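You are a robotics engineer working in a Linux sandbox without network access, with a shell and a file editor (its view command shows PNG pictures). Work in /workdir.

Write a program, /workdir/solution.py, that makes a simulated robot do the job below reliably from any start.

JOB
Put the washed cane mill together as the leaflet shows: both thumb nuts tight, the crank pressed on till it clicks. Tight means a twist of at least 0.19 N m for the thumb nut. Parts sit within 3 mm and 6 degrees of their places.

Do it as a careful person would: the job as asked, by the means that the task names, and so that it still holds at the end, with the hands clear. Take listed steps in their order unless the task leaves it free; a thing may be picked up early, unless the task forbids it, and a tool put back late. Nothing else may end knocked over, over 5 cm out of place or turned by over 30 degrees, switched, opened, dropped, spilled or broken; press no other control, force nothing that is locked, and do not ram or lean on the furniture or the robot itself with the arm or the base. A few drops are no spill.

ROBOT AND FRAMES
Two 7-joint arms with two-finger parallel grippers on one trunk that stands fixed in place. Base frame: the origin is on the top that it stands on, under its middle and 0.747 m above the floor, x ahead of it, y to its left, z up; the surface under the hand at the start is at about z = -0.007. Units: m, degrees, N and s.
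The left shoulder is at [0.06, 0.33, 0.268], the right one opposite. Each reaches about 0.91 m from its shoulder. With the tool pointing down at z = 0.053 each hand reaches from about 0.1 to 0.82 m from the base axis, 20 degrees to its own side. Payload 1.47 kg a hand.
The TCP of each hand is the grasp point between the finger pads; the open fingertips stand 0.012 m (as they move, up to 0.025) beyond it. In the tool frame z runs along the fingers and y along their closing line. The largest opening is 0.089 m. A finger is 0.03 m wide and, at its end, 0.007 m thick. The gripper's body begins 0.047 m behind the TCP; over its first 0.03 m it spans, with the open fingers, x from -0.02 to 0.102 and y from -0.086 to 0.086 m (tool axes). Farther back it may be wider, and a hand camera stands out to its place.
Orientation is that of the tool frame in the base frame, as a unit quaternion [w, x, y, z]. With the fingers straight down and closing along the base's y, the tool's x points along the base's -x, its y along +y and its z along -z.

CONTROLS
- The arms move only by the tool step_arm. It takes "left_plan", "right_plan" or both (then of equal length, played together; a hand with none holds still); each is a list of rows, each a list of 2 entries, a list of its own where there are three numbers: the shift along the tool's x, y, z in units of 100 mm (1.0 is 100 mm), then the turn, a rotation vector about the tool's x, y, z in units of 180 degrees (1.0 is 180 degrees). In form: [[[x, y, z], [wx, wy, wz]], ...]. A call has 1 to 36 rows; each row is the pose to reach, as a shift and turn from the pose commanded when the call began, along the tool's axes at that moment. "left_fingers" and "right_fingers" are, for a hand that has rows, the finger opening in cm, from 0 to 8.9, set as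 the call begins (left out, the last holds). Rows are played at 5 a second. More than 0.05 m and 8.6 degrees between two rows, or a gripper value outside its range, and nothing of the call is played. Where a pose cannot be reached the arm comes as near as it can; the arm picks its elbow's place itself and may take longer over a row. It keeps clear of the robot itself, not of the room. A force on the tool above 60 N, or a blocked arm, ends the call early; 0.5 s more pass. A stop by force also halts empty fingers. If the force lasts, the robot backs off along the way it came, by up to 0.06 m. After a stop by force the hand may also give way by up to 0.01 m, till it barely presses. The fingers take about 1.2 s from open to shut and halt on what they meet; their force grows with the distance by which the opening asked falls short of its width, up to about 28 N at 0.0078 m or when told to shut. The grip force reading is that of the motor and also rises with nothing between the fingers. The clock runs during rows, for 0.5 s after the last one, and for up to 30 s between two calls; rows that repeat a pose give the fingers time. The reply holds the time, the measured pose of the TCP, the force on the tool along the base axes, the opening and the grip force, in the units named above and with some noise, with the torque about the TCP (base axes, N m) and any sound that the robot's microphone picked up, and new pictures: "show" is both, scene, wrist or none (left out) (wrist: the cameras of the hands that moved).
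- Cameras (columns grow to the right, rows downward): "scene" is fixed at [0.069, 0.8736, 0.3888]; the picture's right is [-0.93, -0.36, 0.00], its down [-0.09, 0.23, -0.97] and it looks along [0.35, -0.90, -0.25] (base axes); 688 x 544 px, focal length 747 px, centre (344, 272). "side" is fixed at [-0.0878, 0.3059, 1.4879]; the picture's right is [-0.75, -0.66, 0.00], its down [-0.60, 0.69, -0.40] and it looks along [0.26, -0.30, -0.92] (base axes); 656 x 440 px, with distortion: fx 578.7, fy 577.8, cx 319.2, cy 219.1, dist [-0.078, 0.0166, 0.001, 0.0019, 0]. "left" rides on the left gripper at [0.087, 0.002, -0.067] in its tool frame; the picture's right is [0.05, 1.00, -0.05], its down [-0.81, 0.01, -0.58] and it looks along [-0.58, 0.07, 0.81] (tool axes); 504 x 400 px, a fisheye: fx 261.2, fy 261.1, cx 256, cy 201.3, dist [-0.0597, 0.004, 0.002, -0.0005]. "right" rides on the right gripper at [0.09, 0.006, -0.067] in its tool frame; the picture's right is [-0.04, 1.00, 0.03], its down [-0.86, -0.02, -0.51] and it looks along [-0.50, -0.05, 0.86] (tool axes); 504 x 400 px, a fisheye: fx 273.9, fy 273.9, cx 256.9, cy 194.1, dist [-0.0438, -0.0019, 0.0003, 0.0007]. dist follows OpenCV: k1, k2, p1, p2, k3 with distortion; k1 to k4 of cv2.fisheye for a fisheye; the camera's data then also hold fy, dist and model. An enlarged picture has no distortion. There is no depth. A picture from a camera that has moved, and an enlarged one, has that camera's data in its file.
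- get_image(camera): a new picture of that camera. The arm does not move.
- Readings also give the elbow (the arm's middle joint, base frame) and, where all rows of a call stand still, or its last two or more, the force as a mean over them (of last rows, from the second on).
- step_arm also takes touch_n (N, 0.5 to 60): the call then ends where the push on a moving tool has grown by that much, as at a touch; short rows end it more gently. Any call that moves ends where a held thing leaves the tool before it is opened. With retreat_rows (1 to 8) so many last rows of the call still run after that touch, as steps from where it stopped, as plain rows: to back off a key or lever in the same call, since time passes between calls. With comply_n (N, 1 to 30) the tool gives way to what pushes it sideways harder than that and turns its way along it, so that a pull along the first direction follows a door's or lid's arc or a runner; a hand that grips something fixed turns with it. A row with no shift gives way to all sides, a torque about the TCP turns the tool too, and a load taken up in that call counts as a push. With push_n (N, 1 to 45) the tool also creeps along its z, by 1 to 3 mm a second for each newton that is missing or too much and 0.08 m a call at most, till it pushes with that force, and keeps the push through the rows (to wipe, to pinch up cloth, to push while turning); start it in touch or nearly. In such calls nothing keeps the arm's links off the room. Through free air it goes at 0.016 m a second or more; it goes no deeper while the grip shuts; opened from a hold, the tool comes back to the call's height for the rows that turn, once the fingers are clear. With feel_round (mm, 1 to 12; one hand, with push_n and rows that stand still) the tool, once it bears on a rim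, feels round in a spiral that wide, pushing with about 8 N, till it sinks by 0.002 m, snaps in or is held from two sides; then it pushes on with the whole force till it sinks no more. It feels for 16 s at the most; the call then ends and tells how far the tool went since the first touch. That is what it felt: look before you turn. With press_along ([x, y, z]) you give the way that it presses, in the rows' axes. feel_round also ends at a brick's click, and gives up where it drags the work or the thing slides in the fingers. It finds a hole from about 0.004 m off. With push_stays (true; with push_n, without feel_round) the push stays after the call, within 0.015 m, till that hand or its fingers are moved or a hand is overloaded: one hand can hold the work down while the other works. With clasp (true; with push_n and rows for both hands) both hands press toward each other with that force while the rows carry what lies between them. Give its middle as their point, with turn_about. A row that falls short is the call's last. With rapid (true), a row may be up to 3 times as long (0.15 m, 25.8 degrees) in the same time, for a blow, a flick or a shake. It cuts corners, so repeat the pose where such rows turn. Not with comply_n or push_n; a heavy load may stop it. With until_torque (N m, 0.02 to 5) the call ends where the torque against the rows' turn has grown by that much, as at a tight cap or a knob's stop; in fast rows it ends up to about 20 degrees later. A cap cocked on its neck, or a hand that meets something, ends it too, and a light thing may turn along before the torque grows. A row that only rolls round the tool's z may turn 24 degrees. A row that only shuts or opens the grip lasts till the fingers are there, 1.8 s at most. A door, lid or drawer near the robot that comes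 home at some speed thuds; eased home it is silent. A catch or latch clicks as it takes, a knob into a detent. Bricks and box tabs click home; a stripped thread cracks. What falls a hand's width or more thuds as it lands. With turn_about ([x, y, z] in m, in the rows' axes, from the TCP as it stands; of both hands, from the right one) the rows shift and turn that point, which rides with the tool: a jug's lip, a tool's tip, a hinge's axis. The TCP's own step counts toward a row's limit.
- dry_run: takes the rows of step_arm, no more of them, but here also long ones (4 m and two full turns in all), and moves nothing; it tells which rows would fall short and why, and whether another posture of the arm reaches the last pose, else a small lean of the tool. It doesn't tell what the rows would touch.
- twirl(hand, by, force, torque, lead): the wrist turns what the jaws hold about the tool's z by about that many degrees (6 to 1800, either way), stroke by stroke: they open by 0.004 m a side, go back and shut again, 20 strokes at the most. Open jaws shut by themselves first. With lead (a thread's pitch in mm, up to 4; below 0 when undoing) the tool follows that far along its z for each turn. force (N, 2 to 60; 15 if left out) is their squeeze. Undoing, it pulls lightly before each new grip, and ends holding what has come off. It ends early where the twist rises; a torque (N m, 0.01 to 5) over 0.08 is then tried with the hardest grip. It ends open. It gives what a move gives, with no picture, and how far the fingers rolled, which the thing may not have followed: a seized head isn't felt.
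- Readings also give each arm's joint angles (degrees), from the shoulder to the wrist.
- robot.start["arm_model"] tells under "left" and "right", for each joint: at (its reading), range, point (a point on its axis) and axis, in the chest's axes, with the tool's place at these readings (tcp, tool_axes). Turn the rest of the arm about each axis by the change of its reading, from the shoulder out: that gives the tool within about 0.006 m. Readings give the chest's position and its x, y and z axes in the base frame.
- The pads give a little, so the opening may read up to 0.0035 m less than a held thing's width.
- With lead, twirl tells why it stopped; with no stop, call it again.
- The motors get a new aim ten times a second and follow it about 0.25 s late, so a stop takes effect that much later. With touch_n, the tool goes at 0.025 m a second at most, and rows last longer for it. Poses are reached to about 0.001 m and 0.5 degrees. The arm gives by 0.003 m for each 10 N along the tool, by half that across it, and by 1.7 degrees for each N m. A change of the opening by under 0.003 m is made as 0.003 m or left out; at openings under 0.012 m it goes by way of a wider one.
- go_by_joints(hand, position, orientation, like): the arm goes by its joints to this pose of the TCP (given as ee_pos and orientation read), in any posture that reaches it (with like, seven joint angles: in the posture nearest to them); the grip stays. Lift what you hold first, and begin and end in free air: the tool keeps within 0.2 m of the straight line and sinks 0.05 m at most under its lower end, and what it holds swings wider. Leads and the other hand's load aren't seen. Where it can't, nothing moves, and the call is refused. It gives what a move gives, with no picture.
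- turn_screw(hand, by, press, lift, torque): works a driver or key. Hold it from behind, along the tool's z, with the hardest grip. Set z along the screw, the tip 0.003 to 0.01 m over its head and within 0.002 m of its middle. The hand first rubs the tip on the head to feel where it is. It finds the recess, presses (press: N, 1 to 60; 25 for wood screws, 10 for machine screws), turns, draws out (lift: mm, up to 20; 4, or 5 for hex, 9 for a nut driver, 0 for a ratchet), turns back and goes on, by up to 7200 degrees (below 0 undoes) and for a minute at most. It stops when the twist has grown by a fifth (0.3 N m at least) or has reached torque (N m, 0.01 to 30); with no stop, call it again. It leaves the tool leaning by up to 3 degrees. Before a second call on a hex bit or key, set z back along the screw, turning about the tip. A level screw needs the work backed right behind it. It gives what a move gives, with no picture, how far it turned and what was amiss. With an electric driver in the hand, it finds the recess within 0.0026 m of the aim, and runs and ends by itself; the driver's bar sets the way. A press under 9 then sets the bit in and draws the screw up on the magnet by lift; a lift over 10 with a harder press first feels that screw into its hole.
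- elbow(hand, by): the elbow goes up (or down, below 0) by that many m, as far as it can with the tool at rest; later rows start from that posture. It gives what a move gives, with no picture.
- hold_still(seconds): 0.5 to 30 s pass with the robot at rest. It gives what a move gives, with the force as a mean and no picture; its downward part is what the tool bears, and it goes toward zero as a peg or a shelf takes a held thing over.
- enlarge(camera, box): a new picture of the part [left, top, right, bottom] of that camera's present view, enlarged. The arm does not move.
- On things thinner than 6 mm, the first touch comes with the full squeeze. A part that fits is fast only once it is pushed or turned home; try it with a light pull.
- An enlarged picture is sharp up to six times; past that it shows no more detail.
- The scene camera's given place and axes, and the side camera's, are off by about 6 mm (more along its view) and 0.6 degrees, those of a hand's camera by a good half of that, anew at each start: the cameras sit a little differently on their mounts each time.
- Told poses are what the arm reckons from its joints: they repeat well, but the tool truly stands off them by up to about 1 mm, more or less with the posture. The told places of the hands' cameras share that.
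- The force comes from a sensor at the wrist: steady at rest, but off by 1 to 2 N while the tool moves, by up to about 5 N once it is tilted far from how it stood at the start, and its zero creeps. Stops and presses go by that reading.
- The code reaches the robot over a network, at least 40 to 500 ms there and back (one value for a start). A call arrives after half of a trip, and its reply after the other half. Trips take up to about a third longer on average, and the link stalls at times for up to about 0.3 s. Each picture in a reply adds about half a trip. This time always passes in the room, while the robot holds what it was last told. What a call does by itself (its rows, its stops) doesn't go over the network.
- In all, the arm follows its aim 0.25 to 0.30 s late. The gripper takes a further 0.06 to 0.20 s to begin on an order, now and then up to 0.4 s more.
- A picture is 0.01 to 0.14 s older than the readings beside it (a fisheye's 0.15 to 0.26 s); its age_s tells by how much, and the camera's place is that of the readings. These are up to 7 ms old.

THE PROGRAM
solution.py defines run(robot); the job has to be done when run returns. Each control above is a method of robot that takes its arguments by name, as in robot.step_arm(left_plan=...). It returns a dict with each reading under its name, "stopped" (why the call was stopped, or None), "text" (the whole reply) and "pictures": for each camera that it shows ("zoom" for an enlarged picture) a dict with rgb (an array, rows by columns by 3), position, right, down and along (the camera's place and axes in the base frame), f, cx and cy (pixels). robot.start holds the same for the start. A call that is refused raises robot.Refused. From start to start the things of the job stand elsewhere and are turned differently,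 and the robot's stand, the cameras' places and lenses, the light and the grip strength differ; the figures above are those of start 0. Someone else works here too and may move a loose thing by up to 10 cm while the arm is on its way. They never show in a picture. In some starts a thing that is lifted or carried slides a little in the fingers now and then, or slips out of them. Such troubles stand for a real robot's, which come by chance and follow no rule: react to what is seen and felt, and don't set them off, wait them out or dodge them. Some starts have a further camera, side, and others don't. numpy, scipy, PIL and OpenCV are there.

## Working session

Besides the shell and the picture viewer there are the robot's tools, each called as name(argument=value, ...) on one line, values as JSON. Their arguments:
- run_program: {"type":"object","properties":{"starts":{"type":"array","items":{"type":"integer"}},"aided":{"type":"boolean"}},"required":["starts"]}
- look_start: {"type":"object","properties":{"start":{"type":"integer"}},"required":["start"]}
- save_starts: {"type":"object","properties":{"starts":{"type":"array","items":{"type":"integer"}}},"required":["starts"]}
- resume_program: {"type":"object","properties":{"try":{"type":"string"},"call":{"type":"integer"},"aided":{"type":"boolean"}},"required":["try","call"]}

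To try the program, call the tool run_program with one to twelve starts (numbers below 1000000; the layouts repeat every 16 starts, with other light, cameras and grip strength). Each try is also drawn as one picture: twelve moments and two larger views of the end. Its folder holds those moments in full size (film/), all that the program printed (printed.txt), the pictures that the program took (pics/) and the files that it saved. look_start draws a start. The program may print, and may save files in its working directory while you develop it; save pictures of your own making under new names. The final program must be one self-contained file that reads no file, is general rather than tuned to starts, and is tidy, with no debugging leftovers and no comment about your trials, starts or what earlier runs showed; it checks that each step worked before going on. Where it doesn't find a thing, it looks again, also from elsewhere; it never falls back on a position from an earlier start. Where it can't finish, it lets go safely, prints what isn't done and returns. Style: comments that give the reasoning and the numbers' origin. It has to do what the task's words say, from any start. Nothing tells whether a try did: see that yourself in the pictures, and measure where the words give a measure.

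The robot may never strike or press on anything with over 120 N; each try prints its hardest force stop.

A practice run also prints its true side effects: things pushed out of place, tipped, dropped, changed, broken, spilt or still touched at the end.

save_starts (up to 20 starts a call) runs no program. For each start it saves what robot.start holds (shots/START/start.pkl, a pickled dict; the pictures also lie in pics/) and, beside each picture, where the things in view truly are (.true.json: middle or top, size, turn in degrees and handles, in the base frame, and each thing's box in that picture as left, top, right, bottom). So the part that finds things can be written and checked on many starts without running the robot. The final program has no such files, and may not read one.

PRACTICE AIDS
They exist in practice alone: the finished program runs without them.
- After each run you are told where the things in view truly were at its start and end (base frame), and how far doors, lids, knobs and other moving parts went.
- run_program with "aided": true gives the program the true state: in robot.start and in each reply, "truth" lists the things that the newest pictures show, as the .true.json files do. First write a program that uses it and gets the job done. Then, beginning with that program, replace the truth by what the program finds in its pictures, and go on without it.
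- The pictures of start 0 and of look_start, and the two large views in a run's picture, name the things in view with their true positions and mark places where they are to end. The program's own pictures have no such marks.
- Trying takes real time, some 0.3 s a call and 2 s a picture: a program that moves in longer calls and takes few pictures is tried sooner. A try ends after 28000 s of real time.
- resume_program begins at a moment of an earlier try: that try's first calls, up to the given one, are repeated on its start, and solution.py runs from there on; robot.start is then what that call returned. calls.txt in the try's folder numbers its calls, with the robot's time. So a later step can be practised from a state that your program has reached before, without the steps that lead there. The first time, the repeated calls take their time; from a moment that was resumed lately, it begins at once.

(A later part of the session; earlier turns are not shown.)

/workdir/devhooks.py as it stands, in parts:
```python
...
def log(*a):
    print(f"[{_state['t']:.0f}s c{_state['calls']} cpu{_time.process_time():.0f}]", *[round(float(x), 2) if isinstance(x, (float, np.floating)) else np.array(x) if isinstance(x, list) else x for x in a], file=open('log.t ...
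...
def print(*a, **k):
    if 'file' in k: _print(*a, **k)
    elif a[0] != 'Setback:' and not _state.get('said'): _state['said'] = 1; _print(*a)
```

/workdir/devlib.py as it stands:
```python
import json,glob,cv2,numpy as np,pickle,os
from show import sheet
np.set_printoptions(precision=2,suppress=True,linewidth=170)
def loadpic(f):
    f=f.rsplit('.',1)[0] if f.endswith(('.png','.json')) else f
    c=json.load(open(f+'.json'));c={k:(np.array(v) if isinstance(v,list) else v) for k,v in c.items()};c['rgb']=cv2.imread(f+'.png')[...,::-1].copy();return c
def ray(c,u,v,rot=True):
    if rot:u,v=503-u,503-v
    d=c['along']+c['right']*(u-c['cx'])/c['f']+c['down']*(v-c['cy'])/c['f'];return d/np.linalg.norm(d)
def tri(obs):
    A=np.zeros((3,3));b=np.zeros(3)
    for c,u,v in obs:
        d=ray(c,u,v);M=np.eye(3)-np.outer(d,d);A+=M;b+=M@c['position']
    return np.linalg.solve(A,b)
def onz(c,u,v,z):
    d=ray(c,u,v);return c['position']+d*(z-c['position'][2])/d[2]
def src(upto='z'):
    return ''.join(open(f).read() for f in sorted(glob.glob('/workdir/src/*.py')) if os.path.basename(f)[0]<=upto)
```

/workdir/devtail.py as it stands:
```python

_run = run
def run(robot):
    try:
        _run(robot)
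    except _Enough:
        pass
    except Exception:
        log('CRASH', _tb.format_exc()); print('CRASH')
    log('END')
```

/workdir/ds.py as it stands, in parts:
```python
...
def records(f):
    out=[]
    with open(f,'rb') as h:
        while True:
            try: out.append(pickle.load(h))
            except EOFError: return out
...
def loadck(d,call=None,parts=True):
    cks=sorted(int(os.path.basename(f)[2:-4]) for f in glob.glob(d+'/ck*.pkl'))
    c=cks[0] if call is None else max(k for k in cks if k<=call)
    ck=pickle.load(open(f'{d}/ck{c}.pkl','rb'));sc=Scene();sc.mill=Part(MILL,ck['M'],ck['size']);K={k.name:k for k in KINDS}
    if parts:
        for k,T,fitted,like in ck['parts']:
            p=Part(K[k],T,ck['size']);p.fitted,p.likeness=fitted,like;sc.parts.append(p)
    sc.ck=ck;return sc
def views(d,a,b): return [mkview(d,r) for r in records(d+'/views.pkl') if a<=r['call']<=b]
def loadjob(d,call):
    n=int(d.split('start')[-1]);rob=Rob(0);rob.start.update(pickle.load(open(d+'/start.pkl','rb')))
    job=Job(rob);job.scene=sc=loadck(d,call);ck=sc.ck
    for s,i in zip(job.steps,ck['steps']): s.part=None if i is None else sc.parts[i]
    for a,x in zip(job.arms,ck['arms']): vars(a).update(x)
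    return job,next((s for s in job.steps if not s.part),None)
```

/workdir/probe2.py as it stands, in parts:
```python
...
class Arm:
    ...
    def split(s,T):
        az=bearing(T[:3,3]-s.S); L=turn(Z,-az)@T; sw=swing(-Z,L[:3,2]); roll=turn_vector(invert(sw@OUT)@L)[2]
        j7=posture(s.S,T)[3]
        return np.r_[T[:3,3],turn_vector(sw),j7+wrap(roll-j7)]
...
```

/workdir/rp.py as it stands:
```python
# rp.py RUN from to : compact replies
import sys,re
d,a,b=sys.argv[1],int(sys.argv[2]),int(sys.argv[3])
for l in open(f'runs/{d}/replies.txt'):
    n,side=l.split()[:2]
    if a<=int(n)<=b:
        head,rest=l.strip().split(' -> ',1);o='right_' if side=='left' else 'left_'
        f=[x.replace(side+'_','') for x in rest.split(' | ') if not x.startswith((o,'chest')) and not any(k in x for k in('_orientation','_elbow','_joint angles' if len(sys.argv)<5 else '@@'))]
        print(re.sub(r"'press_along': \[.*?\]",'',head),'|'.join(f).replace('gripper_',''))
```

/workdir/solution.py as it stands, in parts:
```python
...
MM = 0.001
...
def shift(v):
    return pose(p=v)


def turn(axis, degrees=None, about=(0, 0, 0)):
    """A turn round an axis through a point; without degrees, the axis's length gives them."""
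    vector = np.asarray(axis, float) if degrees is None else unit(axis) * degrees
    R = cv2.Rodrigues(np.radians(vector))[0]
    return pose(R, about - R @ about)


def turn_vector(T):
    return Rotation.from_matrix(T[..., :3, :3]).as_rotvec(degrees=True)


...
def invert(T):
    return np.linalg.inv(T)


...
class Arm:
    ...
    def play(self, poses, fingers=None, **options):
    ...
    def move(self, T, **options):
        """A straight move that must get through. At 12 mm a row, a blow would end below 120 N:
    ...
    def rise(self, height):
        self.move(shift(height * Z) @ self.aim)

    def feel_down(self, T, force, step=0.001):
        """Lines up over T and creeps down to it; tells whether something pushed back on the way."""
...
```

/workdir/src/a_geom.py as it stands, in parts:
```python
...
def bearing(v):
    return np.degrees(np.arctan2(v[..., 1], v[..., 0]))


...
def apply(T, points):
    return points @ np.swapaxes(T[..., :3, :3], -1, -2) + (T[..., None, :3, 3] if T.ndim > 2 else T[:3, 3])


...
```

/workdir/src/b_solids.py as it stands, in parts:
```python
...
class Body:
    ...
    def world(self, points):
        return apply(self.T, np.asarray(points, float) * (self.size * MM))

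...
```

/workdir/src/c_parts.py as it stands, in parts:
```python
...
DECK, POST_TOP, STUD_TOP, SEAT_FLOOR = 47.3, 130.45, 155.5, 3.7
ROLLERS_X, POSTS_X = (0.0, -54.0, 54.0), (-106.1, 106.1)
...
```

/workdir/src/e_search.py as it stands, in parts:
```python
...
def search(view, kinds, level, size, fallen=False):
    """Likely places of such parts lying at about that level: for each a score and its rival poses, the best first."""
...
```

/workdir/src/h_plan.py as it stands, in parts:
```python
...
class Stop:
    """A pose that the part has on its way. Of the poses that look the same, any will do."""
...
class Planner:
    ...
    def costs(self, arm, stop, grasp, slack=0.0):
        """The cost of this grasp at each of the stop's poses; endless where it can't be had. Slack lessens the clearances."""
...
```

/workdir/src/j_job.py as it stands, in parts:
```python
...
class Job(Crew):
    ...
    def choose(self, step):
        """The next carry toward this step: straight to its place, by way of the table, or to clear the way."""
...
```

```bash
cd /workdir && grep -n "== carry" runs/026_start10/log.txt | sed -n '1,13p' | cut -c1-200; awk '/== carry.*base .right/{n++} n==2' runs/026_start10/log.txt | grep -vE "\] home" | head -40 | cut -c1-170
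```

```text
26:[133s c126 cpu73] == carry bush in the base (middle) | bush [492.27 126.46  -0.95] right cost 5.81 w 26.5 lean 0.0 0.02 final
31:[180s c143 cpu78] == carry bush in the base (middle) | bush [492.27 126.46  -0.95] right cost 5.81 w 26.5 lean 0.0 0.02 final
55:[223s c172 cpu81] == carry bush in the base (left) | bush [405.16 171.7    0.32] right cost 5.92 w 26.5 lean 0.43 0.02 final
78:[262s c200 cpu83] == carry bush in the base (right) | bush [381.2  250.75   0.32] left cost 5.89 w 26.5 lean 0.29 0.02 final
270:[504s c390 cpu87] == carry bush in the base (right) | bush [400.02 540.53   0.35] left cost 5.9 w 26.5 lean 0.15 0.02 final
467:[754s c587 cpu91] == carry bush in the base (right) | bush [400.39 540.6    0.43] left cost 5.9 w 26.5 lean 0.18 0.02 final
653:[983s c769 cpu95] == carry bush in the base (right) | bush [400.27 540.42   0.48] left cost 5.9 w 26.5 lean 0.1 0.02 final
841:[1221s c955 cpu99] == carry bush in the base (right) | bush [400.3  540.09   0.26] left cost 5.9 w 26.5 lean 0.2 0.02 final
1029:[1459s c1140 cpu103] == carry bush in the base (right) | bush [400.36 540.27   0.26] left cost 5.9 w 26.5 lean 0.21 0.02 final
1218:[1694s c1327 cpu107] == carry bush in the base (right) | bush [400.43 540.36   0.44] left cost 5.9 w 26.5 lean 0.26 0.02 final
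1409:[1930s c1516 cpu111] == carry bush in the base (right) | bush [400.49 539.97   0.38] left cost 5.9 w 26.5 lean 0.2 0.02 final
1591:[2150s c1694 cpu115] == carry bush in the base (right) | bush [400.64 540.22   0.39] left cost 5.9 w 26.5 lean 0.18 0.02 final
1783:[2400s c1887 cpu119] == carry bush in the base (right) | bush [400.42 540.5    0.17] left cost 5.9 w 26.5 lean 0.12 0.02 final
[504s c390 cpu87] == carry bush in the base (right) | bush [400.02 540.53   0.35] left cost 5.9 w 26.5 lean 0.15 0.02 final
[509s c394 cpu87] locate bush 0.97 155 [-0.4  -0.46  0.32] tilt 0.43 z 0.42
[513s c396 cpu87] locate bush 0.89 163 [ 0.12  0.34 -0.1 ] tilt 0.18 z 0.36
[517s c399 cpu87] closed 26.4 for 26.64 [-0.4  0.6  0.3]
[521s c401 cpu87] hold 0.94 122 [-0.27 -0.16  0.47] [0.18 0.03 0.  ]
[525s c404 cpu87] hold 0.92 122 [ 0.19 -0.12 -0.04] [ 0.1  -0.01 -0.  ]
[525s c405 cpu87] review thumb nut 0.67 was 0.85 [0.27 0.23 0.03]
[530s c408 cpu87] hold 0.77 122 [0.42 0.1  0.07] [-0.02  0.01  0.  ]
[530s c409 cpu87] host 0.59 295 [0.8  0.32 0.96]
[531s c410 cpu87] try (0.2, 0)
[534s c411 cpu87] in (0, 0) [ 0.18 -0.25  9.74] [-0.55  0.3  -0.5 ]
[535s c412 cpu87] in (0, 0) [ 0.49 -0.35  9.84] [-0.13  0.15 -0.6 ]
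[535s c412 cpu87] twist
[539s c415 cpu87] in (0, 0) [ 0.09 -0.13  9.64] [-0.36  0.04 -0.5 ]
[541s c416 cpu87] in (0, 0) [ 0.06 -0.16  9.54] [-0.28 -0.03 -0.6 ]
[541s c416 cpu87] twist
[545s c419 cpu87] in (0, 0) [ 0.2  -0.12  7.34] [ 0.12 -0.16 -0.9 ]
[547s c420 cpu87] in (0, 0) [ 0.17 -0.07  7.34] [ 0.4 -0.2 -0.8]
[547s c421 cpu87] hold 0.81 103 [-0.1   0.08  0.09] [-0.01 -0.08 -0.  ]
[548s c423 cpu87] hold 0.78 122 [-0.22  0.1   0.01] [ 0.01 -0.02  0.  ]
[548s c424 cpu87] host 0.74 343 [0.03 0.87 0.16]
[550s c425 cpu87] try (1.1, 0)
[552s c426 cpu87] in (0, 0) [-0.14 -0.27 10.22] [-0.43 -0.13 -0.4 ]
[553s c427 cpu87] in (0, 0) [-0.15 -0.09 10.12] [-0.42  0.01 -0.4 ]
[553s c427 cpu87] twist
[557s c430 cpu88] in (0, 0) [-0.06 -0.23 10.52] [-0.44  0.11 -0.6 ]
[559s c431 cpu88] in (0, 0) [ 0.21 -0.26  8.12] [-0.01  0.15 -0.7 ]
[560s c432 cpu88] in (0, 0) [ 0.21 -0.31  8.12] [-0.01  0.14 -0.5 ]
[560s c432 cpu88] twist
[564s c435 cpu88] in (0, 0) [ 0.28 -0.43  8.02] [-0.4  -0.29 -0.4 ]
[564s c436 cpu88] hold 0.89 103 [-0.04  0.32  0.13] [-0.  -0.1 -0. ]
[566s c438 cpu88] hold 0.83 122 [ 0.14 -0.14  0.18] [-0.   -0.05 -0.  ]
[566s c439 cpu88] host 0.73 352 [0.36 0.75 0.04]
[567s c440 cpu88] try (-0.7, 0)
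[570s c441 cpu88] in (0, 0) [1.11 0.1  7.8 ] [0.64 0.19 0.  ]
[572s c442 cpu88] in (0, 0) [0.91 0.04 7.6 ] [ 1.06  0.04 -0.19]
[572s c442 cpu88] twist
[575s c445 cpu88] in (0, 0) [0.08 0.3  8.  ] [0.41 0.18 0.1 ]
[575s c445 cpu88] twist
[580s c448 cpu88] in (0, 0) [0.65 0.42 8.  ] [-0.04 -0.28 -0.4 ]
```

```bash
cd /workdir && ls -t *.py | head -20; cat build.sh; cat devhooks.py; cat ds.py | head -60
```

```text
ins.py
solution.py
t1.py
devhooks.py
ds.py
res.py
ed.py
p_nut.py
t_x.py
p_cap.py
p_small.py
rp.py
devtail.py
t_plan.py
t_p2.py
t_f.py
t_prof.py
t_rec.py
t_det3.py
t_det2.py
#!/bin/bash
# build.sh dev ["python lines"]  |  build.sh final
cd /workdir
if [ "$1" = final ]; then cat src/*.py | grep -v '#D$' > solution.py
else (cat src/*.py devhooks.py; echo "$2"; cat devtail.py) > solution.py; fi
python3 -c "import solution" && wc -l solution.py

# ---- dev only
import pickle, time as _time, traceback as _tb
np.set_printoptions(precision=2, suppress=True, linewidth=200)
_state = dict(t=0.0, n=0, calls=0, truth=None)
def log(*a):
    print(f"[{_state['t']:.0f}s c{_state['calls']} cpu{_time.process_time():.0f}]", *[round(float(x), 2) if isinstance(x, (float, np.floating)) else np.array(x) if isinstance(x, list) else x for x in a], file=open('log.txt', 'a'))
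_call, _look = Arm.call, Arm.look
def _dcall(self, control, aim=None, **k):
    _state['calls'] += 1
    try: r = _call(self, control, aim, **k)
    except Refusal as e:
        _state['calls'] -= 1; log('REFUSED', str(e)[:200], self.side, k.get('position'), k.get('like')); raise
    _state['t'] = r['t']
    opts = {a: b for a, b in k.items() if not a.endswith('_plan') and a not in ('position', 'orientation', 'like', 'hand')}
    print(_state['calls'], self.side, control, opts, '->', r['text'].replace('\n', ' | '), file=open('replies.txt', 'a'))
    return r
def _dlook(self, points):
    _state['calls'] += 1
    v = _look(self, points)
    v.n = _state['n'] = _state['n'] + 1
    with open('views.pkl', 'ab') as f:
        pickle.dump(dict(n=v.n, call=_state['calls'], side=self.side, T=self.T, w=self.width, C=v.T, gains=self.gains, f=v.f, cx=v.centre[0] + .5, cy=v.centre[1] + .5), f)
    return v
Arm.call, Arm.look = _dcall, _dlook
# checkpoints: state before each carry, for resume_program (RESUME = path of a ck file)
import os as _os
RESUME = None
def _checkpoint(self):
    sc = self.scene
    pickle.dump(dict(calls=_state['calls'], M=sc.mill.T, size=sc.mill.size, parts=[(p.kind.name, p.T, p.fitted, p.likeness) for p in sc.parts],
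                     steps=[sc.parts.index(s.part) if s.part else None for s in self.steps],
                     arms=[dict(mount=a.mount, correction=a.correction, gains=a.gains, parked=a.parked) for a in self.arms]), open(f"ck{_state['calls']}.pkl", 'wb'))
    if not _os.path.exists('start.pkl'):
        st = self.arms[0].robot.start
        pickle.dump(dict(arm_model=st['arm_model'], pictures={s: st['pictures'][s] for s in ('left', 'right')}), open('start.pkl', 'wb'))
Job.checkpoint = _checkpoint
def restore(job, f):
    ck = pickle.load(open(f, 'rb')); sc = job.scene; sc.mill = Part(MILL, ck['M'], ck['size']); K = {k.name: k for k in KINDS}
    for k, T, fitted, like in ck['parts']:
        p = Part(K[k], T, ck['size']); p.fitted, p.likeness = fitted, like; sc.parts.append(p)
    for s, i in zip(job.steps, ck['steps']): s.part = None if i is None else sc.parts[i]
    for a, d in zip(job.arms, ck['arms']): vars(a).update(d)
    _state['calls'] = ck['calls']
_init, _look_round, _advance = Job.__init__, Job.look_round, Job.advance
def _dinit(self, robot):
    if RESUME: robot.start.update(pickle.load(open(_os.path.dirname(RESUME) + '/start.pkl', 'rb')))
    _init(self, robot)
Job.__init__ = _dinit
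Job.look_round = lambda self: restore(self, RESUME) if RESUME else _look_round(self)
UPTO = 99
class _Enough(Exception): pass
def _dadvance(self, step):
    if self.steps.index(step) >= UPTO: raise _Enough
    _advance(self, step)
Job.advance = _dadvance
_print = print
def print(*a, **k):
    if 'file' in k: _print(*a, **k)
    elif a[0] != 'Setback:' and not _state.get('said'): _state['said'] = 1; _print(*a)
# dev: load a run's views. from ds import *  (execs all of src)
from devlib import *
import sys,time
exec(src())
def log(*a): pass
NAMES={'flanged bush':BUSH,'long-axle roller':LONG_ROLLER,'short-axle roller':SHORT_ROLLER,'feed plate':FEED_PLATE,'tasting cup':CUP,'juice strainer':STRAINER,'juice chute':CHUTE,'mill top plate':TOP_PLATE,'thumb nut':NUT}
def records(f):
    out=[]
    with open(f,'rb') as h:
        while True:
            try: out.append(pickle.load(h))
            except EOFError: return out
def mkview(d,r,C=None,gains=None):
    rgb=cv2.imread(sorted(glob.glob(d+'/pics/*_zoom.png'),key=lambda f:int(os.path.basename(f).split('_')[0]))[r['n']-1])[...,::-1].copy()
    v=View(dict(rgb=rgb,f=r['f'],cx=r['cx'],cy=r['cy']),r['C'] if C is None else C,ARMS[r['side']].screens(r['T'],r['w']),r['gains'] if gains is None else gains);v.n=r['n'];v.r=r;return v
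def truth(n):
    T={}
    for f in glob.glob(f'shots/{n}/pics/*.true.json'):
        for t in json.load(open(f))['things']:
            if t['name'] in NAMES:T[t['name'],tuple(t['centre'])]=t
    return list(T.values())
class Rob:
    def __init__(s,n): s.start=pickle.load(open(f'shots/{n}/start.pkl','rb'))
ARMS={s:Arm(Rob(0),s) for s in('left','right')}
SURVEYS={0:'runs/013_start0',**{n:f'runs/016_start{n}' for n in(1,2,3,4,5,7,8,9,27,12,13,14)}}
def survey(n):
    d=SURVEYS[n];c=pickle.load(open(d+'/cal.pkl','rb'));sc=Scene();sc.mill=Part(MILL,c['M'],c['size'])
    return sc,[mkview(d,r) for r in records(d+'/views.pkl') if r['n'] in c['survey']]
def overlay(v,bodies,others=(),col=(255,0,255),im=None):
    im=v.rgb.copy() if im is None else im
    for b in bodies:
        p,_=v.edges_of(b,[o for o in others if o is not b])
        for u in v.project(b.world(p)): im[int(round(u[1])),int(round(u[0]))]=col
    return im
def cropv(v,middle,r,bodies=(),others=(),S=300):
    u=v.project(np.array(middle));s=S/2/(r*v.pixels_per_metre(np.array(middle)))
    im=cv2.warpAffine(v.rgb,np.array([[s,0,S/2-s*u[0]],[0,s,S/2-s*u[1]]]),(S,S),flags=cv2.INTER_CUBIC)
    for b,c in zip(bodies,[(255,0,255),(0,255,255),(255,255,255)]*9):
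        for w in (v.project(b.world(v.edges_of(b,[o for o in others if o is not b])[0]))-u)*s+S/2: cv2.circle(im,(int(w[0]+.5),int(w[1]+.5)),1 if S>=400 else 0,c,-1)
    return im
def loadck(d,call=None,parts=True):
    cks=sorted(int(os.path.basename(f)[2:-4]) for f in glob.glob(d+'/ck*.pkl'))
    c=cks[0] if call is None else max(k for k in cks if k<=call)
    ck=pickle.load(open(f'{d}/ck{c}.pkl','rb'));sc=Scene();sc.mill=Part(MILL,ck['M'],ck['size']);K={k.name:k for k in KINDS}
    if parts:
        for k,T,fitted,like in ck['parts']:
            p=Part(K[k],T,ck['size']);p.fitted,p.likeness=fitted,like;sc.parts.append(p)
    sc.ck=ck;return sc
def views(d,a,b): return [mkview(d,r) for r in records(d+'/views.pkl') if a<=r['call']<=b]
def loadjob(d,call):
    n=int(d.split('start')[-1]);rob=Rob(0);rob.start.update(pickle.load(open(d+'/start.pkl','rb')))
    job=Job(rob);job.scene=sc=loadck(d,call);ck=sc.ck
    for s,i in zip(job.steps,ck['steps']): s.part=None if i is None else sc.parts[i]
    for a,x in zip(job.arms,ck['arms']): vars(a).update(x)
    return job,next((s for s in job.steps if not s.part),None)
```

```bash
cd /workdir && cat devtail.py; cat > p_yaw.py <<'EOF'
def run(robot):
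    robot.start.update(pickle.load(open(PD + '/start.pkl', 'rb')))
    side = min(('left', 'right'), key=lambda s: robot.start[s + '_gripper_width'])
    arm = Arm(robot, side)
    top = arm.T.copy(); home = shift(-(ENTRY + 0.003) * Z) @ top
    out = []
    for a in range(-32, 33, 4):
        R = turn(Z, a, top[:3, 3])
        arm.move(R @ top)
        for k in range(2):
            if not arm.feel_down(shift(0.003 * Z) @ R @ home, 6): break
        out.append(f"{a}:{(arm.T[2,3]-home[2,3])/MM:.1f}")
        arm.move(R @ top)
    log(' '.join(out))
    for a0, off in ((0, 0), (0, 0.001), (0, -0.001), (0, 0.0015), (0, -0.0015)):
        R = shift(off * top[:3, 0]) @ turn(Z, a0, top[:3, 3])
        arm.move(R @ top)
        arm.feel_down(R @ home, 4)
        z0, aim = arm.T[2, 3], arm.aim
        rows = [turn(Z, a, aim[:3, 3]) @ aim for a in (0, 0, 4, 8, 12, 16, 20, 16, 12, 8, 4, 0, -4, -8, -12, -16, -20, -16, -12, -8, -4, 0)]
        r = arm.play(rows, push_n=4, until_torque=0.1)
        log('wiggle', off, (z0 - home[2, 3]) / MM, (arm.T[:3, 3] - home[:3, 3]) @ top[:3,:3] / MM, turn_vector(arm.T @ invert(top)), arm.force, arm.torque, r['stopped'])
        arm.aim = arm.T
        arm.rise(top[2, 3] - arm.T[2, 3])
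        log('  out', arm.force, arm.width)
EOF
(cat src/*.py devhooks.py; echo "PD='/workdir/runs/026_start10';ENTRY=0.0114"; cat p_yaw.py) > solution.py; python3 -c "import solution"; python3 rp.py 026_start10 409 411 | cut -c1-250; grep -n "try" runs/026_start14/log.txt | head -3
```

```text
_run = run
def run(robot):
    try:
        _run(robot)
    except _Enough:
        pass
    except Exception:
        log('CRASH', _tb.format_exc()); print('CRASH')
    log('END')
410 left step_arm {} t: 531.3|ee_pos: [0.3306, -0.0316, 0.0802]|ft_force: [-0.4, 0.5, -0.3]|torque: [-0.08, -0.06, 0.0]|width: 0.0264|force: 28.0|left joints allow a turn about the tool's z of: [190.0, -170.0]
411 left step_arm {'touch_n': 6} t: 533.6|ee_pos: [0.3306, -0.0312, 0.0756]|ft_force: [-1.0, 0.7, 0.2]|torque: [-0.04, -0.03, 0.0]|width: 0.0264|force: 27.7|left joints allow a turn about the tool's z of: [190.0, -170.0]|stopped in row 9 (left hand):
40:[171s c148 cpu47] try (0.2, 0)
54:[185s c161 cpu47] try (1.1, 0)
70:[202s c176 cpu47] try (-0.7, 0)
```

resume_program(try="026_start10", call=410, aided=true)

```text
start 10: the program ran to its end; ended at 672 s after 91 calls; force stops 0; side effects: cm bush0 is still touched; picture: runs/027_start10/film.png
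truly, at the start (base frame, m): short-axle roller middle [0.465, 0.324, 0.047], turned -111.0 degrees; long-axle roller middle [0.223, 0.259, 0.065], turned 136.0 degrees; short-axle roller middle [0.101, 0.148, 0.047], turned 81.0 degrees; flanged bush middle [0.381, 0.251, 0.0], turned -45.0 degrees; flanged bush middle [0.129, 0.001, 0.0], turned -26.0 degrees; flanged bush middle [0.129, 0.07, 0.0], turned 102.0 degrees; flanged bush middle [0.405, 0.172, 0.0], turned -117.0 degrees; flanged bush middle [0.492, 0.127, 0.0], turned -33.0 degrees; flanged bush middle [0.184, 0.332, 0.006], turned 98.0 degrees; mill top plate middle [0.335, -0.289, 0.011], turned -75.0 degrees; feed plate middle [0.478, -0.309, 0.031], turned -82.0 degrees; juice chute middle [0.43, -0.482, 0.0], turned -134.0 degrees; tasting cup middle [0.521, -0.203, 0.009], turned -66.0 degrees; juice strainer middle [0.184, -0.12, 0.0], turned 38.0 degrees; thumb nut middle [0.423, -0.049, -0.002], turned 134.0 degrees; thumb nut middle [0.438, 0.066, -0.002], turned 123.0 degrees
truly, at the end (base frame, m): short-axle roller middle [0.465, 0.324, 0.047], turned -111.0 degrees; long-axle roller middle [0.223, 0.259, 0.065], turned 136.0 degrees; short-axle roller middle [0.101, 0.148, 0.047], turned 81.0 degrees; flanged bush middle [0.33, -0.03, 0.051], turned -61.0 degrees; flanged bush middle [0.129, 0.001, 0.0], turned -26.0 degrees; flanged bush middle [0.129, 0.07, 0.0], turned 102.0 degrees; flanged bush middle [0.302, 0.073, 0.036], turned -104.0 degrees; flanged bush middle [0.317, 0.021, 0.036], turned -32.0 degrees; flanged bush middle [0.184, 0.332, 0.006], turned 98.0 degrees; mill top plate middle [0.335, -0.289, 0.011], turned -75.0 degrees; feed plate middle [0.478, -0.309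, 0.031], turned -82.0 degrees; juice chute middle [0.43, -0.482, 0.0], turned -134.0 degrees; tasting cup middle [0.521, -0.203, 0.009], turned -66.0 degrees; juice strainer middle [0.184, -0.12, 0.0], turned 38.0 degrees; thumb nut middle [0.423, -0.049, -0.002], turned 134.0 degrees; thumb nut middle [0.438, 0.066, -0.002], turned 123.0 degrees
```

```bash
cd /workdir && grep -v "\] home" runs/027_start10/log.txt | cut -c1-300
```

```text
[631s c70 cpu1] -32:9.7 -28:10.1 -24:10.0 -20:10.1 -16:10.4 -12:9.6 -8:9.9 -4:10.0 0:10.3 4:9.9 8:10.1 12:10.2 16:9.8 20:9.8 24:13.1 28:13.3 32:11.1
[638s c74 cpu1] wiggle 0 9.8 [-0.89  1.43 -7.21] [-0.4  -0.44 18.29] [-0.4  0.5  0.8] [-0.09 -0.02  0.04] stopped in row 8 (left hand): the torque grew by the amount asked; the commanded pose is now the measured one
[640s c75 cpu1]   out [-0.2  0.5 -0.5] 0.03
[648s c78 cpu1] wiggle 0.0 10.2 [  0.58  -0.1  -10.2 ] [ 0.18  0.42 -0.36] [-3.6  4.4  4.8] [ 0.04  0.09 -0.03] None
[649s c79 cpu1]   out [-0.2  0.6 -0.4] 0.03
[655s c82 cpu1] wiggle -0.0 10.0 [-1.03  1.44 -7.61] [-0.22 -0.9  18.18] [ 0.   0.  -0.1] [-0.05 -0.05 -0.01] stopped in row 9 (left hand): the torque grew by the amount asked; the commanded pose is now the measured one
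[656s c83 cpu1]   out [-0.2  0.7 -0.6] 0.03
[664s c86 cpu1] wiggle 0.0 11.1 [  2.15   0.42 -10.98] [-0.05 -0.11  0.  ] [0.3 0.3 3.2] [-0.11 -0.03  0.  ] None
[665s c87 cpu1]   out [-0.1  0.5 -0.6] 0.03
[671s c90 cpu1] wiggle -0.0 8.1 [-1.73 -0.31 -6.21] [-0.38  0.18 17.34] [-1.1  0.1  1. ] [-0.11  0.    0.04] stopped in row 7 (left hand): the torque grew by the amount asked; the commanded pose is now the measured one
[672s c91 cpu1]   out [-0.3  0.6 -0.5] 0.03
```

```bash
cd /workdir && cat > p_yaw.py <<'EOF'
def run(robot):
    robot.start.update(pickle.load(open(PD + '/start.pkl', 'rb')))
    side = min(('left', 'right'), key=lambda s: robot.start[s + '_gripper_width'])
    arm = Arm(robot, side)
    top = arm.T.copy(); home = shift(-(ENTRY + 0.003) * Z) @ top
    def peck(x, y, a):
        R = shift((x * top[:3, 0] + y * top[:3, 1]) * MM) @ turn(Z, a, top[:3, 3])
        arm.move(R @ top)
        for k in range(2):
            if not arm.feel_down(shift(0.003 * Z) @ R @ home, 6): break
        h = (arm.T[2,3]-home[2,3])/MM
        arm.move(R @ top)
        return h
    G = np.arange(-1.5, 1.6, 0.75)
    H = np.array([[peck(x, y, 0) for y in G] for x in G])
    log('grid rows x, cols y\n', H.round(1))
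    w = np.maximum(np.median(H) - H, 0) ** 2
    x, y = (w.sum(1) @ G) / w.sum(), (w.sum(0) @ G) / w.sum()
    log('centre', x, y)
    log(' '.join(f"{a}:{peck(x, y, a):.1f}" for a in range(-48, 49, 4)))
EOF
(cat src/*.py devhooks.py; echo "PD='/workdir/runs/026_start14';ENTRY=0.0114"; cat p_yaw.py) > solution.py; python3 -c "import solution"; python3 rp.py 026_start14 148 149 | cut -c1-200; sed -n 28,42p runs/026_start14/log.txt | cut -c1-170; python3 -c "
import pickle,glob
for d in sorted(glob.glob('runs/026_start*')):
    print(d[14:], round(pickle.load(open(sorted(glob.glob(d+'/ck*.pkl'))[0],'rb'))['size'],4), end='; ')"
```

```text
148 right step_arm {} t: 171.4|ee_pos: [0.347, -0.0503, 0.0893]|ft_force: [0.0, 0.1, -0.1]|torque: [0.0, 0.0, 0.01]|width: 0.0273|force: 27.6|right joints allow a turn about the tool's z of: [160.0, -
149 right step_arm {'touch_n': 6} t: 173.5|ee_pos: [0.3472, -0.0505, 0.0851]|ft_force: [0.0, 0.3, 0.4]|torque: [0.0, 0.01, 0.0]|width: 0.0273|force: 27.6|right joints allow a turn about the tool's z o
[155s c133 cpu47] locate bush 0.95 163 [ 0.54  0.   -0.12] tilt 0.18 z 5.6
[156s c134 cpu47] home [0.47 0.31 0.34] [ 0.   -0.    0.06]
[158s c136 cpu47] closed 27.3 for 27.2 [-0.2 -0.1  0.1]
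[163s c137 cpu47] home [0.17 0.01 0.32] [ 0.03 -0.11  0.06]
[163s c138 cpu47] hold 0.87 123 [-0.84 -0.35  0.15] [-0.06 -0.09  0.  ]
[166s c141 cpu47] hold 0.82 124 [ 0.19 -0.18 -0.31] [ 0.03 -0.02  0.  ]
[166s c142 cpu47] review thumb nut 0.68 was 0.82 [ 0.37 -0.53 -0.29]
[167s c144 cpu47] home [ 0.18 -0.1  -0.25] [ 0.03 -0.1  -0.17]
[170s c145 cpu47] home [0.58 0.1  0.16] [ 0.03 -0.1  -0.17]
[170s c146 cpu47] hold 0.8 124 [-0.31 -0.3  -0.09] [-0.    0.03  0.  ]
[170s c147 cpu47] host 0.73 240 [ 0.11 -0.23 -0.29]
[171s c148 cpu47] home [0.29 0.46 0.25] [-0.06 -0.23 -0.11]
[171s c148 cpu47] try (0.2, 0)
[174s c149 cpu47] in (0, 0) [ 0.54  0.11 10.67] [ 0.12 -0.16 -0.5 ]
[175s c150 cpu47] in (0, 0) [ 0.51  0.16 10.67] [-0.03 -0.28 -0.8 ]
0 1.0314; 10 1.0053; 12 1.0174; 13 0.9786; 14 1.0264; 15 1.0321; 27 1.0449; 5 1.0464; 6 0.9948; 9 1.0017; 
```

resume_program(try="026_start14", call=148, aided=true)

```text
start 14: the program ran to its end; ended at 450 s after 184 calls; force stops 0; side effects: cm bush4 is still touched; picture: runs/028_start14/film.png
truly, at the start (base frame, m): short-axle roller middle [0.562, -0.005, 0.058], turned -143.0 degrees; long-axle roller middle [0.429, 0.414, 0.07], turned -45.0 degrees; short-axle roller middle [0.462, 0.205, 0.058], turned -88.0 degrees; flanged bush middle [0.141, 0.149, 0.009], turned -129.0 degrees; flanged bush middle [0.275, -0.053, 0.009], turned -139.0 degrees; flanged bush middle [0.213, 0.054, 0.009], turned -6.0 degrees; flanged bush middle [0.167, 0.312, 0.011], turned -61.0 degrees; flanged bush middle [0.42, -0.281, 0.015], turned -178.0 degrees; flanged bush middle [0.195, 0.174, 0.009], turned -8.0 degrees; mill top plate middle [0.316, -0.353, 0.021], turned -84.0 degrees; feed plate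 middle [0.476, -0.395, 0.042], turned -83.0 degrees; juice chute middle [0.416, -0.346, 0.015], turned -46.0 degrees; tasting cup middle [0.131, -0.189, 0.015], turned -70.0 degrees; juice strainer middle [0.417, -0.566, 0.009], turned -11.0 degrees; thumb nut middle [0.23, 0.244, 0.013], turned 76.0 degrees; thumb nut middle [0.453, -0.128, 0.008], turned 42.0 degrees
truly, at the end (base frame, m): short-axle roller middle [0.562, -0.005, 0.058], turned -143.0 degrees; long-axle roller middle [0.429, 0.414, 0.07], turned -45.0 degrees; short-axle roller middle [0.462, 0.205, 0.058], turned -88.0 degrees; flanged bush middle [0.141, 0.149, 0.009], turned -129.0 degrees; flanged bush middle [0.275, -0.053, 0.009], turned -139.0 degrees; flanged bush middle [0.213, 0.054, 0.009], turned -6.0 degrees; flanged bush middle [0.167, 0.312, 0.011], turned -61.0 degrees; flanged bush middle [0.346, -0.052, 0.062], turned -121.0 degrees; flanged bush middle [0.195, 0.174, 0.009], turned -8.0 degrees; mill top plate middle [0.316, -0.353, 0.021], turned -84.0 degrees; feed plate middle [0.476, -0.395, 0.042], turned -83.0 degrees; juice chute middle [0.416, -0.346, 0.015], turned -46.0 degrees; tasting cup middle [0.131, -0.189, 0.015], turned -70.0 degrees; juice strainer middle [0.417, -0.566, 0.009], turned -11.0 degrees; thumb nut middle [0.23, 0.244, 0.013], turned 76.0 degrees; thumb nut middle [0.453, -0.128, 0.008], turned 42.0 degrees
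```

```bash
cd /workdir && grep -v "\] home" runs/028_start14/log.txt | cut -c1-400
```

```text
[315s c100 cpu1] grid rows x, cols y
 [[10.4 10.   9.6  9.7  9.8]
 [11.3 11.1  9.8  9.7 10.8]
 [11.5 11.1 10.  11.  11.2]
 [11.2 11.1 10.9 11.1 10.9]
 [11.1 11.  10.7 10.9 11. ]]
[315s c100 cpu1] centre -1.13 0.34
[449s c184 cpu1] -48:3.1 -44:2.5 -40:3.4 -36:3.1 -32:3.4 -28:2.9 -24:2.1 -20:9.3 -16:9.1 -12:9.3 -8:9.2 -4:9.1 0:9.2 4:9.0 8:8.8 12:9.1 16:3.4 20:2.9 24:3.4 28:3.0 32:2.5 36:2.8 40:2.7 44:2.4 48:3.1
```

```bash
cd /workdir && export OPENBLAS_NUM_THREADS=1 && cat > t1.py <<'EOF'
from ds import *
import re
np.set_printoptions(precision=0,suppress=True,linewidth=200)
for d in sorted(glob.glob('runs/026_start*')):
    R={r['call']:r for r in records(d+'/views.pkl')}
    sc=loadck(d); cur=None; rows=[]
    for l in open(d+'/log.txt'):
        if '== carry' in l:
            cur=dict(name=re.search(r'carry (.*?) \|',l).group(1),h=[],call=None,tw=0); rows.append(cur)
        elif '] host' in l and cur['call'] is None: cur['call']=int(re.search(r' c(\d+)',l).group(1))
        elif '] twist' in l: cur['tw']=1
        elif m:=re.search(r'\] in \((.*?)\) \[(.*?)\]',l):
            if not cur['tw']: cur['h'].append(float(m.group(2).split()[2]))
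    seen=set()
    for r in rows:
        if 'in the base' in r['name'] and r['call'] and r['name'] not in seen:
            seen.add(r['name']); v=R[r['call']]; T=shift((min(r['h'])-11.32*sc.mill.size-7)*MM*Z)@v['T']
            q=apply(invert(T),sc.mill.world([(x,0,STUD_TOP) for x in POSTS_X]))/MM
            print(d[14:],r['name'][18:19],v['side'][0],'h %.1f'%min(r['h']),q[0],q[1],'head %.0f'%bearing(T[:3,0]@sc.mill.T[:3,:3]))
EOF
python3 t1.py
```

```text
0 m r h -0.1 [ 55. -96. -85.] [-54.  94. -86.] head 120
0 l r h 0.4 [ 47. -27. -85.] [-143.   81.  -85.] head 150
0 r l h 10.8 [-142.  -85.  -74.] [ 46.  27. -75.] head 31
10 m r h -0.1 [ 55. -91. -83.] [-54.  93. -81.] head 121
10 l r h -0.3 [ 45. -26. -83.] [-138.   83.  -82.] head 149
10 r l h 9.5 [-140.  -80.  -73.] [ 45.  26. -73.] head 30
12 m l h -1.0 [-53. -93. -86.] [ 55.  94. -84.] head 60
12 l l h 8.8 [ 45. -28. -75.] [-143.   79.  -75.] head 150
12 r l h 9.0 [-136.  -81.  -75.] [ 51.  26. -74.] head 30
13 m l h -0.9 [-53. -89. -81.] [ 54.  89. -80.] head 59
13 l l h 9.6 [-44. -25. -70.] [138.  75. -68.] head 29
13 r l h 9.6 [-135.  -80.  -71.] [ 44.  25. -69.] head 30
14 m r h 10.7 [ 54. -95. -73.] [-55.  94. -74.] head 120
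14 l r h 0.2 [ 46. -28. -84.] [-142.   82.  -85.] head 150
14 r r h -0.1 [-141.  -84.  -84.] [ 47.  26. -84.] head 30
15 m r h 11.0 [ 49. -97. -74.] [-49.  98. -74.] head 117
15 l r h 0.1 [ 47. -26. -86.] [-144.   82.  -85.] head 151
15 r l h -0.7 [-141.  -85.  -86.] [ 47.  28. -86.] head 31
27 m r h 0.1 [ 54. -97. -87.] [-52.  98. -87.] head 119
27 l r h -0.1 [ 47. -27. -87.] [-144.   87.  -86.] head 149
27 r l h -0.1 [-145.  -81.  -90.] [ 48.  28. -86.] head 29
5 m l h 10.3 [-54. -97. -77.] [ 55.  97. -77.] head 61
5 l r h 10.7 [ 48. -26. -76.] [-147.   80.  -77.] head 152
5 r l h -0.6 [-148.  -80.  -86.] [ 47.  26. -87.] head 29
6 m l h -0.2 [-50. -93. -81.] [ 51.  93. -81.] head 61
6 l r h 7.9 [ 45. -27. -73.] [-137.   80.  -75.] head 149
6 r l h 8.3 [-140.  -76.  -69.] [ 45.  24. -71.] head 28
9 m l h 9.7 [-53. -91. -73.] [ 54.  93. -71.] head 60
9 l r h 8.9 [ 46. -27. -73.] [-137.   81.  -73.] head 149
9 r l h 9.8 [-138.  -80.  -72.] [ 45.  26. -72.] head 30
```

```bash
cd /workdir && export OPENBLAS_NUM_THREADS=1 && cat > t1.py <<'EOF'
from ds import *
import re
for d,calls in (('runs/026_start10',(172,200,2206)),('runs/026_start13',None),('runs/026_start27',None)):
    if calls is None: calls=[int(re.search(r' c(\d+)',l).group(1)) for l in open(d+'/log.txt') if '== carry bush' in l and 'final' in l]
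    seen=set()
    for c in calls:
        job,step=loadjob(d,c)
        if step.name in seen: continue
        seen.add(step.name)
        carry=job.choose(step); pl=carry.planner
        st=Stop(carry.stop.T,72,True)
        head=np.array([bearing(T[:3,0]@job.scene.mill.T[:3,:3]) for T in st.poses@carry.grasp.T]); o=np.argsort((head+2)%360)
        for slack in (0,0.002):
            co=pl.costs(carry.arm,st,carry.grasp,slack)
            print(d[14:],step.name[12:].ljust(20),carry.arm.side[0],slack,''.join('.' if np.isinf(x) else str(min(int(x*3),9)) for x in co[o]))
EOF
python3 t1.py
```

```text
10 base (left)          r 0 .......22...................21111344443211112...........................
10 base (left)          r 0.002 ......1112.................2100012333332101112..........................
10 base (right)         l 0 333211112...................22..................................21111343
10 base (right)         l 0.002 3332000012.................2211................................211001233
10 top plate (left)     l 0 1111111111111111111111111111111122222..........2222221111111111111111111
10 top plate (left)     l 0.002 0000000000000000001111111111111111111..........1111111111111111111100000
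13 base (middle)        l 0 ....11111111000000000011111111111.......222..........2111111111111111...
13 base (middle)        l 0.002 ....00000000000000000000000111111.......111..........1111111111111110...
13 base (left)          l 0 ......112...................21111344444322223...................221.....
13 base (left)          l 0.002 ....100112.................211111244444311122..................221111...
13 base (right)         l 0 443211112...................221.................................22111344
13 base (right)         l 0.002 3332100012.................211111.......22.....................211111233
13 top plate (middle)   r 0 55555444444444444444444444444444444444444444444444444444555555..........
13 top plate (middle)   r 0.002 44444444444444444443333333333333333333333344444444444444444444..........
13 top plate (left)     r 0 333333333333333333333332222222222222223333333333333333333333334........4
13 top plate (left)     r 0.002 333333333332222222222222222222222222222222222222223333333333333........3
13 top plate (right)    l 0 111111111111111111111111111111111111122222..........22222111111111111111
13 top plate (right)    l 0.002 000000000000000000000001111111111111111111..........11111111111111111110
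27 base (middle)        r 0 ....11111111110000000000001111111.......111111111111111..........2221...
27 base (middle)        r 0.002 ....11110000000000000000000000000.......001111111111111..........1111...
27 base (left)          r 0 ........23.................2111112344443111123..........................
27 base (left)          r 0.002 .......1123...............211000023333321001123.........................
27 base (right)         l 0 3332111112.................32..................................321111234
27 base (right)         l 0.002 33321000113...............3211................................4210001233
```

```bash
cd /workdir && grep -vE "\] (home|review|calib|mill|via)" runs/026_start27/log.txt | awk '/== carry long/{n++} n>=1' | head -62 | cut -c1-165
```

```text
[348s c207 cpu37] == carry long-axle roller in its bush (middle) | long-axle roller [365.93 243.49  68.35] left cost 4.39 w 11.3 lean 0.0 0.08 final
[354s c211 cpu37] locate long-axle roller 0.78 349 [-0.57 -0.57 -0.08] tilt 0.2 z -2.45
[358s c213 cpu38] locate long-axle roller 0.78 408 [-0.21  0.29  1.19] tilt 0.41 z -1.27
[365s c216 cpu38] closed 11.6 for 11.81 [ 0.5 -0.1  0.2]
[370s c218 cpu38] hold 0.76 289 [-0.32  0.7  -0.93] [0.35 0.08 0.02]
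[375s c221 cpu38] hold 0.78 287 [ 0.41 -0.33 -0.03] [ 0.44 -0.33  0.56]
[382s c225 cpu38] hold 0.72 284 [ 0.71  0.23 -1.17] [-0.38  0.21 -0.3 ]
[382s c226 cpu38] host 0.71 215 [-0.01  0.37 -0.42]
[384s c227 cpu38] try (0.2, 0)
[388s c228 cpu38] in (0, 0) [ 0.91 -0.13  7.27] [ 0.94  0.13 -0.7 ]
[390s c229 cpu38] in (0, 0) [ 0.67 -0.04  7.07] [ 0.85 -0.14 -0.8 ]
[390s c230 cpu40] hold 0.69 268 [-4.05 -0.1  -1.25] [0.08 2.68 1.04]
[395s c232 cpu40] hold 0.71 268 [0.84 0.01 0.32] [-0.11  1.26 -0.1 ]
[395s c233 cpu40] host 0.72 225 [-0.06  0.44 -0.45]
[397s c234 cpu40] try (1.1, 0)
[402s c235 cpu40] in (0, 0) [ 0.65 -0.33  4.39] [ 0.41 -0.3  -1.33]
[404s c236 cpu40] in (0, 0) [ 0.05 -0.24  4.49] [ 0.36 -0.21 -1.33]
[404s c237 cpu40] hold 0.69 270 [-0.26 -0.06  0.08] [-0.13 -0.54 -0.25]
[408s c240 cpu41] sits long-axle roller 0.8 375 [0.25 0.51 2.89] 2.7
[420s c247 cpu41] sits long-axle roller 0.79 760 [0.78 0.13 2.99] 2.87
[420s c247 cpu41] TROUBLE the long-axle roller sits askew
[420s c247 cpu41] == carry long-axle roller in its bush (middle) | long-axle roller [ 312.27 -220.97  114.94] right cost 4.38 w 11.3 lean 2.71 0.08 final
[431s c253 cpu41] locate long-axle roller 0.83 369 [-0.89 -0.16 -0.49] tilt 2.4 z 43.61
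[436s c255 cpu41] locate long-axle roller 0.76 411 [-0.23 -0.28  0.21] tilt 2.42 z 43.82
[442s c258 cpu41] closed 11.6 for 11.81 [-0.4  0.8  0.4]
[446s c260 cpu41] hold 0.76 293 [-0.37 -0.09 -0.55] [0.46 1.15 0.14]
[449s c263 cpu41] hold 0.76 287 [-0.02  0.21 -0.19] [-0.03 -0.11 -0.04]
[455s c267 cpu42] hold 0.79 287 [-0.17 -0.03  0.55] [-0.03  0.07  0.02]
[455s c268 cpu42] host 0.56 194 [ 0.18  0.15 -0.  ]
[458s c269 cpu42] try (0.2, 0)
[463s c270 cpu42] in (0, 0) [ 0.22 -0.05  3.06] [-0.01 -0.22 -0.7 ]
[463s c271 cpu42] hold 0.77 287 [-0.63  0.33  0.23] [-0.2  -0.96  0.07]
[467s c274 cpu42] sits long-axle roller 0.79 383 [-0.06 -0.49  2.44] 2.42
[469s c275 cpu43] == carry short-axle roller in its bush (left) | short-axle roller [ 529.53 -227.53   55.58] right cost 4.51 w 11.3 lean 0.0 0.08 final
[475s c280 cpu43] locate short-axle roller 0.73 338 [-1.    0.7  -0.46] tilt 0.11 z -2.79
[480s c282 cpu43] locate short-axle roller 0.74 341 [-0.29  0.13  1.39] tilt 0.07 z -1.4
[487s c285 cpu43] closed 11.6 for 11.81 [-0.1  0.   0. ]
[491s c287 cpu43] hold 0.85 260 [ 0.44  0.19 -0.3 ] [ 0.21 -0.32  0.  ]
[495s c290 cpu43] hold 0.81 258 [-0.22  0.   -0.02] [-0.06  0.07 -0.07]
[502s c294 cpu43] hold 0.8 258 [ 0.23  0.38 -0.42] [-0.08 -0.   -0.13]
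[502s c295 cpu43] host 0.75 133 [-0.11  0.11  0.06]
[504s c296 cpu43] try (0.2, 0)
[509s c297 cpu43] in (0, 0) [ 0.21 -0.25 -0.1 ] [-0.89 -0.33 -4.6 ]
[509s c298 cpu44] hold 0.79 257 [ 0.09  0.39 -0.1 ] [-0.05 -0.09  0.04]
[514s c301 cpu44] sits short-axle roller 0.79 332 [-0.12  0.09 -0.78] 0.35
[532s c311 cpu45] locate short-axle roller 0.74 1195 [-0.29  0.49 -2.25] tilt 84.9 z -0.19
[532s c311 cpu46] == carry short-axle roller in its bush (right) | short-axle roller [490.06 145.66  27.18] left cost 12.13 w 11.3 lean 25.01 60.0 [ 0.54 -0.02 -0.  
[544s c316 cpu46] locate short-axle roller 0.84 376 [ 0.72 -0.26  0.2 ] tilt 84.78 z -0.07
[548s c318 cpu47] locate short-axle roller 0.76 336 [-0.31  0.53 -0.02] tilt 84.89 z -0.03
[555s c321 cpu47] closed 11.9 for 11.81 [ 0.7 -0.2 -0.5]
[560s c323 cpu47] hold 0.67 41 [-1.24  0.01  0.35] [ 0.72 -0.83 -0.15]
[566s c326 cpu47] hold 0.87 42 [1.5  0.23 1.25] [0.14 2.53 0.06]
[571s c328 cpu47] hold 0.81 43 [-0.36 -0.17 -0.32] [-0.03 -0.08  0.04]
[576s c330 cpu47] down [ 0.41  0.05 -1.21] [ 0.   0.3 -3.2]
[580s c332 cpu47] == carry short-axle roller in its bush (right) | short-axle roller [540.27 -20.07  56.7 ] right cost 4.51 w 11.3 lean 0.18 0.08 final
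[592s c337 cpu47] locate short-axle roller 0.77 339 [ 0.12 -0.76 -0.8 ] tilt 0.24 z -2.03
[597s c339 cpu47] locate short-axle roller 0.0 343 [0. 0. 0.] tilt 0.0 z -2.01
[597s c339 cpu47] TROUBLE the short-axle roller isn't where it was seen
[611s c352 cpu49] found short-axle roller 0.71 [ 545.54 -148.92   27.45] tilt 84.71
[611s c352 cpu49] == carry short-axle roller in its bush (right) | short-axle roller [ 545.54 -148.92   27.45] right cost 8.75 w 11.3 lean 55.05 30.07 final
[627s c358 cpu49] locate short-axle roller 0.72 195 [-0.31  0.46  0.03] tilt 84.28 z -0.35
[634s c361 cpu49] closed 11.6 for 11.81 [ 1.4 -1.4  0.4]
```

```bash
cd /workdir && export OPENBLAS_NUM_THREADS=1 && cat > vv.py <<'EOF'
# vv.py RUN call call ... : tile the zooms of these calls (upright)
import sys,glob,os,pickle,cv2,numpy as np
d='runs/'+sys.argv[1]; R=[]
with open(d+'/views.pkl','rb') as h:
    while True:
        try: R.append(pickle.load(h))
        except EOFError: break
F=sorted(glob.glob(d+'/pics/*_zoom.png'),key=lambda f:int(os.path.basename(f).split('_')[0]))
ims=[]
for c in map(int,sys.argv[2:]):
    r=min(R,key=lambda r:abs(r['call']-c)); im=cv2.resize(cv2.imread(F[r['n']-1])[::-1,::-1],(330,330),interpolation=cv2.INTER_AREA)
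    cv2.putText(im,str(r['call']),(5,20),0,.6,(255,0,255),2); ims.append(im)
n=len(ims) if len(ims)<=4 else (len(ims)+1)//2
while len(ims)%n: ims.append(0*ims[0])
cv2.imwrite('v/a.png',np.vstack([np.hstack(ims[i:i+n]) for i in range(0,len(ims),n)]))
EOF
python3 vv.py 026_start27 225 226 230 233 237 240; python3 rp.py 026_start27 227 236 | cut -c1-130
```

```text
227 left step_arm {} t: 384.2|ee_pos: [0.3126, -0.2167, 0.1922]|ft_force: [0.4, -0.1, -3.1]|torque: [0.02, 0.07, 0.0]|width: 0.011
228 left step_arm {'touch_n': 6} t: 388.5|ee_pos: [0.313, -0.218, 0.1806]|ft_force: [0.7, -1.0, -2.4]|torque: [0.0, 0.01, -0.03]|w
229 left step_arm {'touch_n': 6} t: 390.5|ee_pos: [0.3129, -0.2181, 0.1804]|ft_force: [0.9, -0.8, -2.3]|torque: [-0.01, -0.04, -0.
231 left step_arm {} t: 394.6|ee_pos: [0.3125, -0.2166, 0.192]|ft_force: [0.5, 0.0, -2.7]|torque: [-0.03, 0.05, 0.01]|width: 0.011
234 left step_arm {} t: 397.2|ee_pos: [0.3154, -0.2238, 0.1893]|ft_force: [0.3, -0.3, -3.3]|torque: [0.04, 0.03, 0.01]|width: 0.01
235 left step_arm {'touch_n': 6} t: 402.0|ee_pos: [0.3165, -0.2246, 0.1755]|ft_force: [0.8, -0.6, -2.0]|torque: [-0.04, 0.02, 0.0]
236 left step_arm {'touch_n': 6} t: 404.0|ee_pos: [0.3163, -0.2242, 0.1756]|ft_force: [0.7, -0.6, -2.0]|torque: [-0.01, -0.01, 0.0
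```

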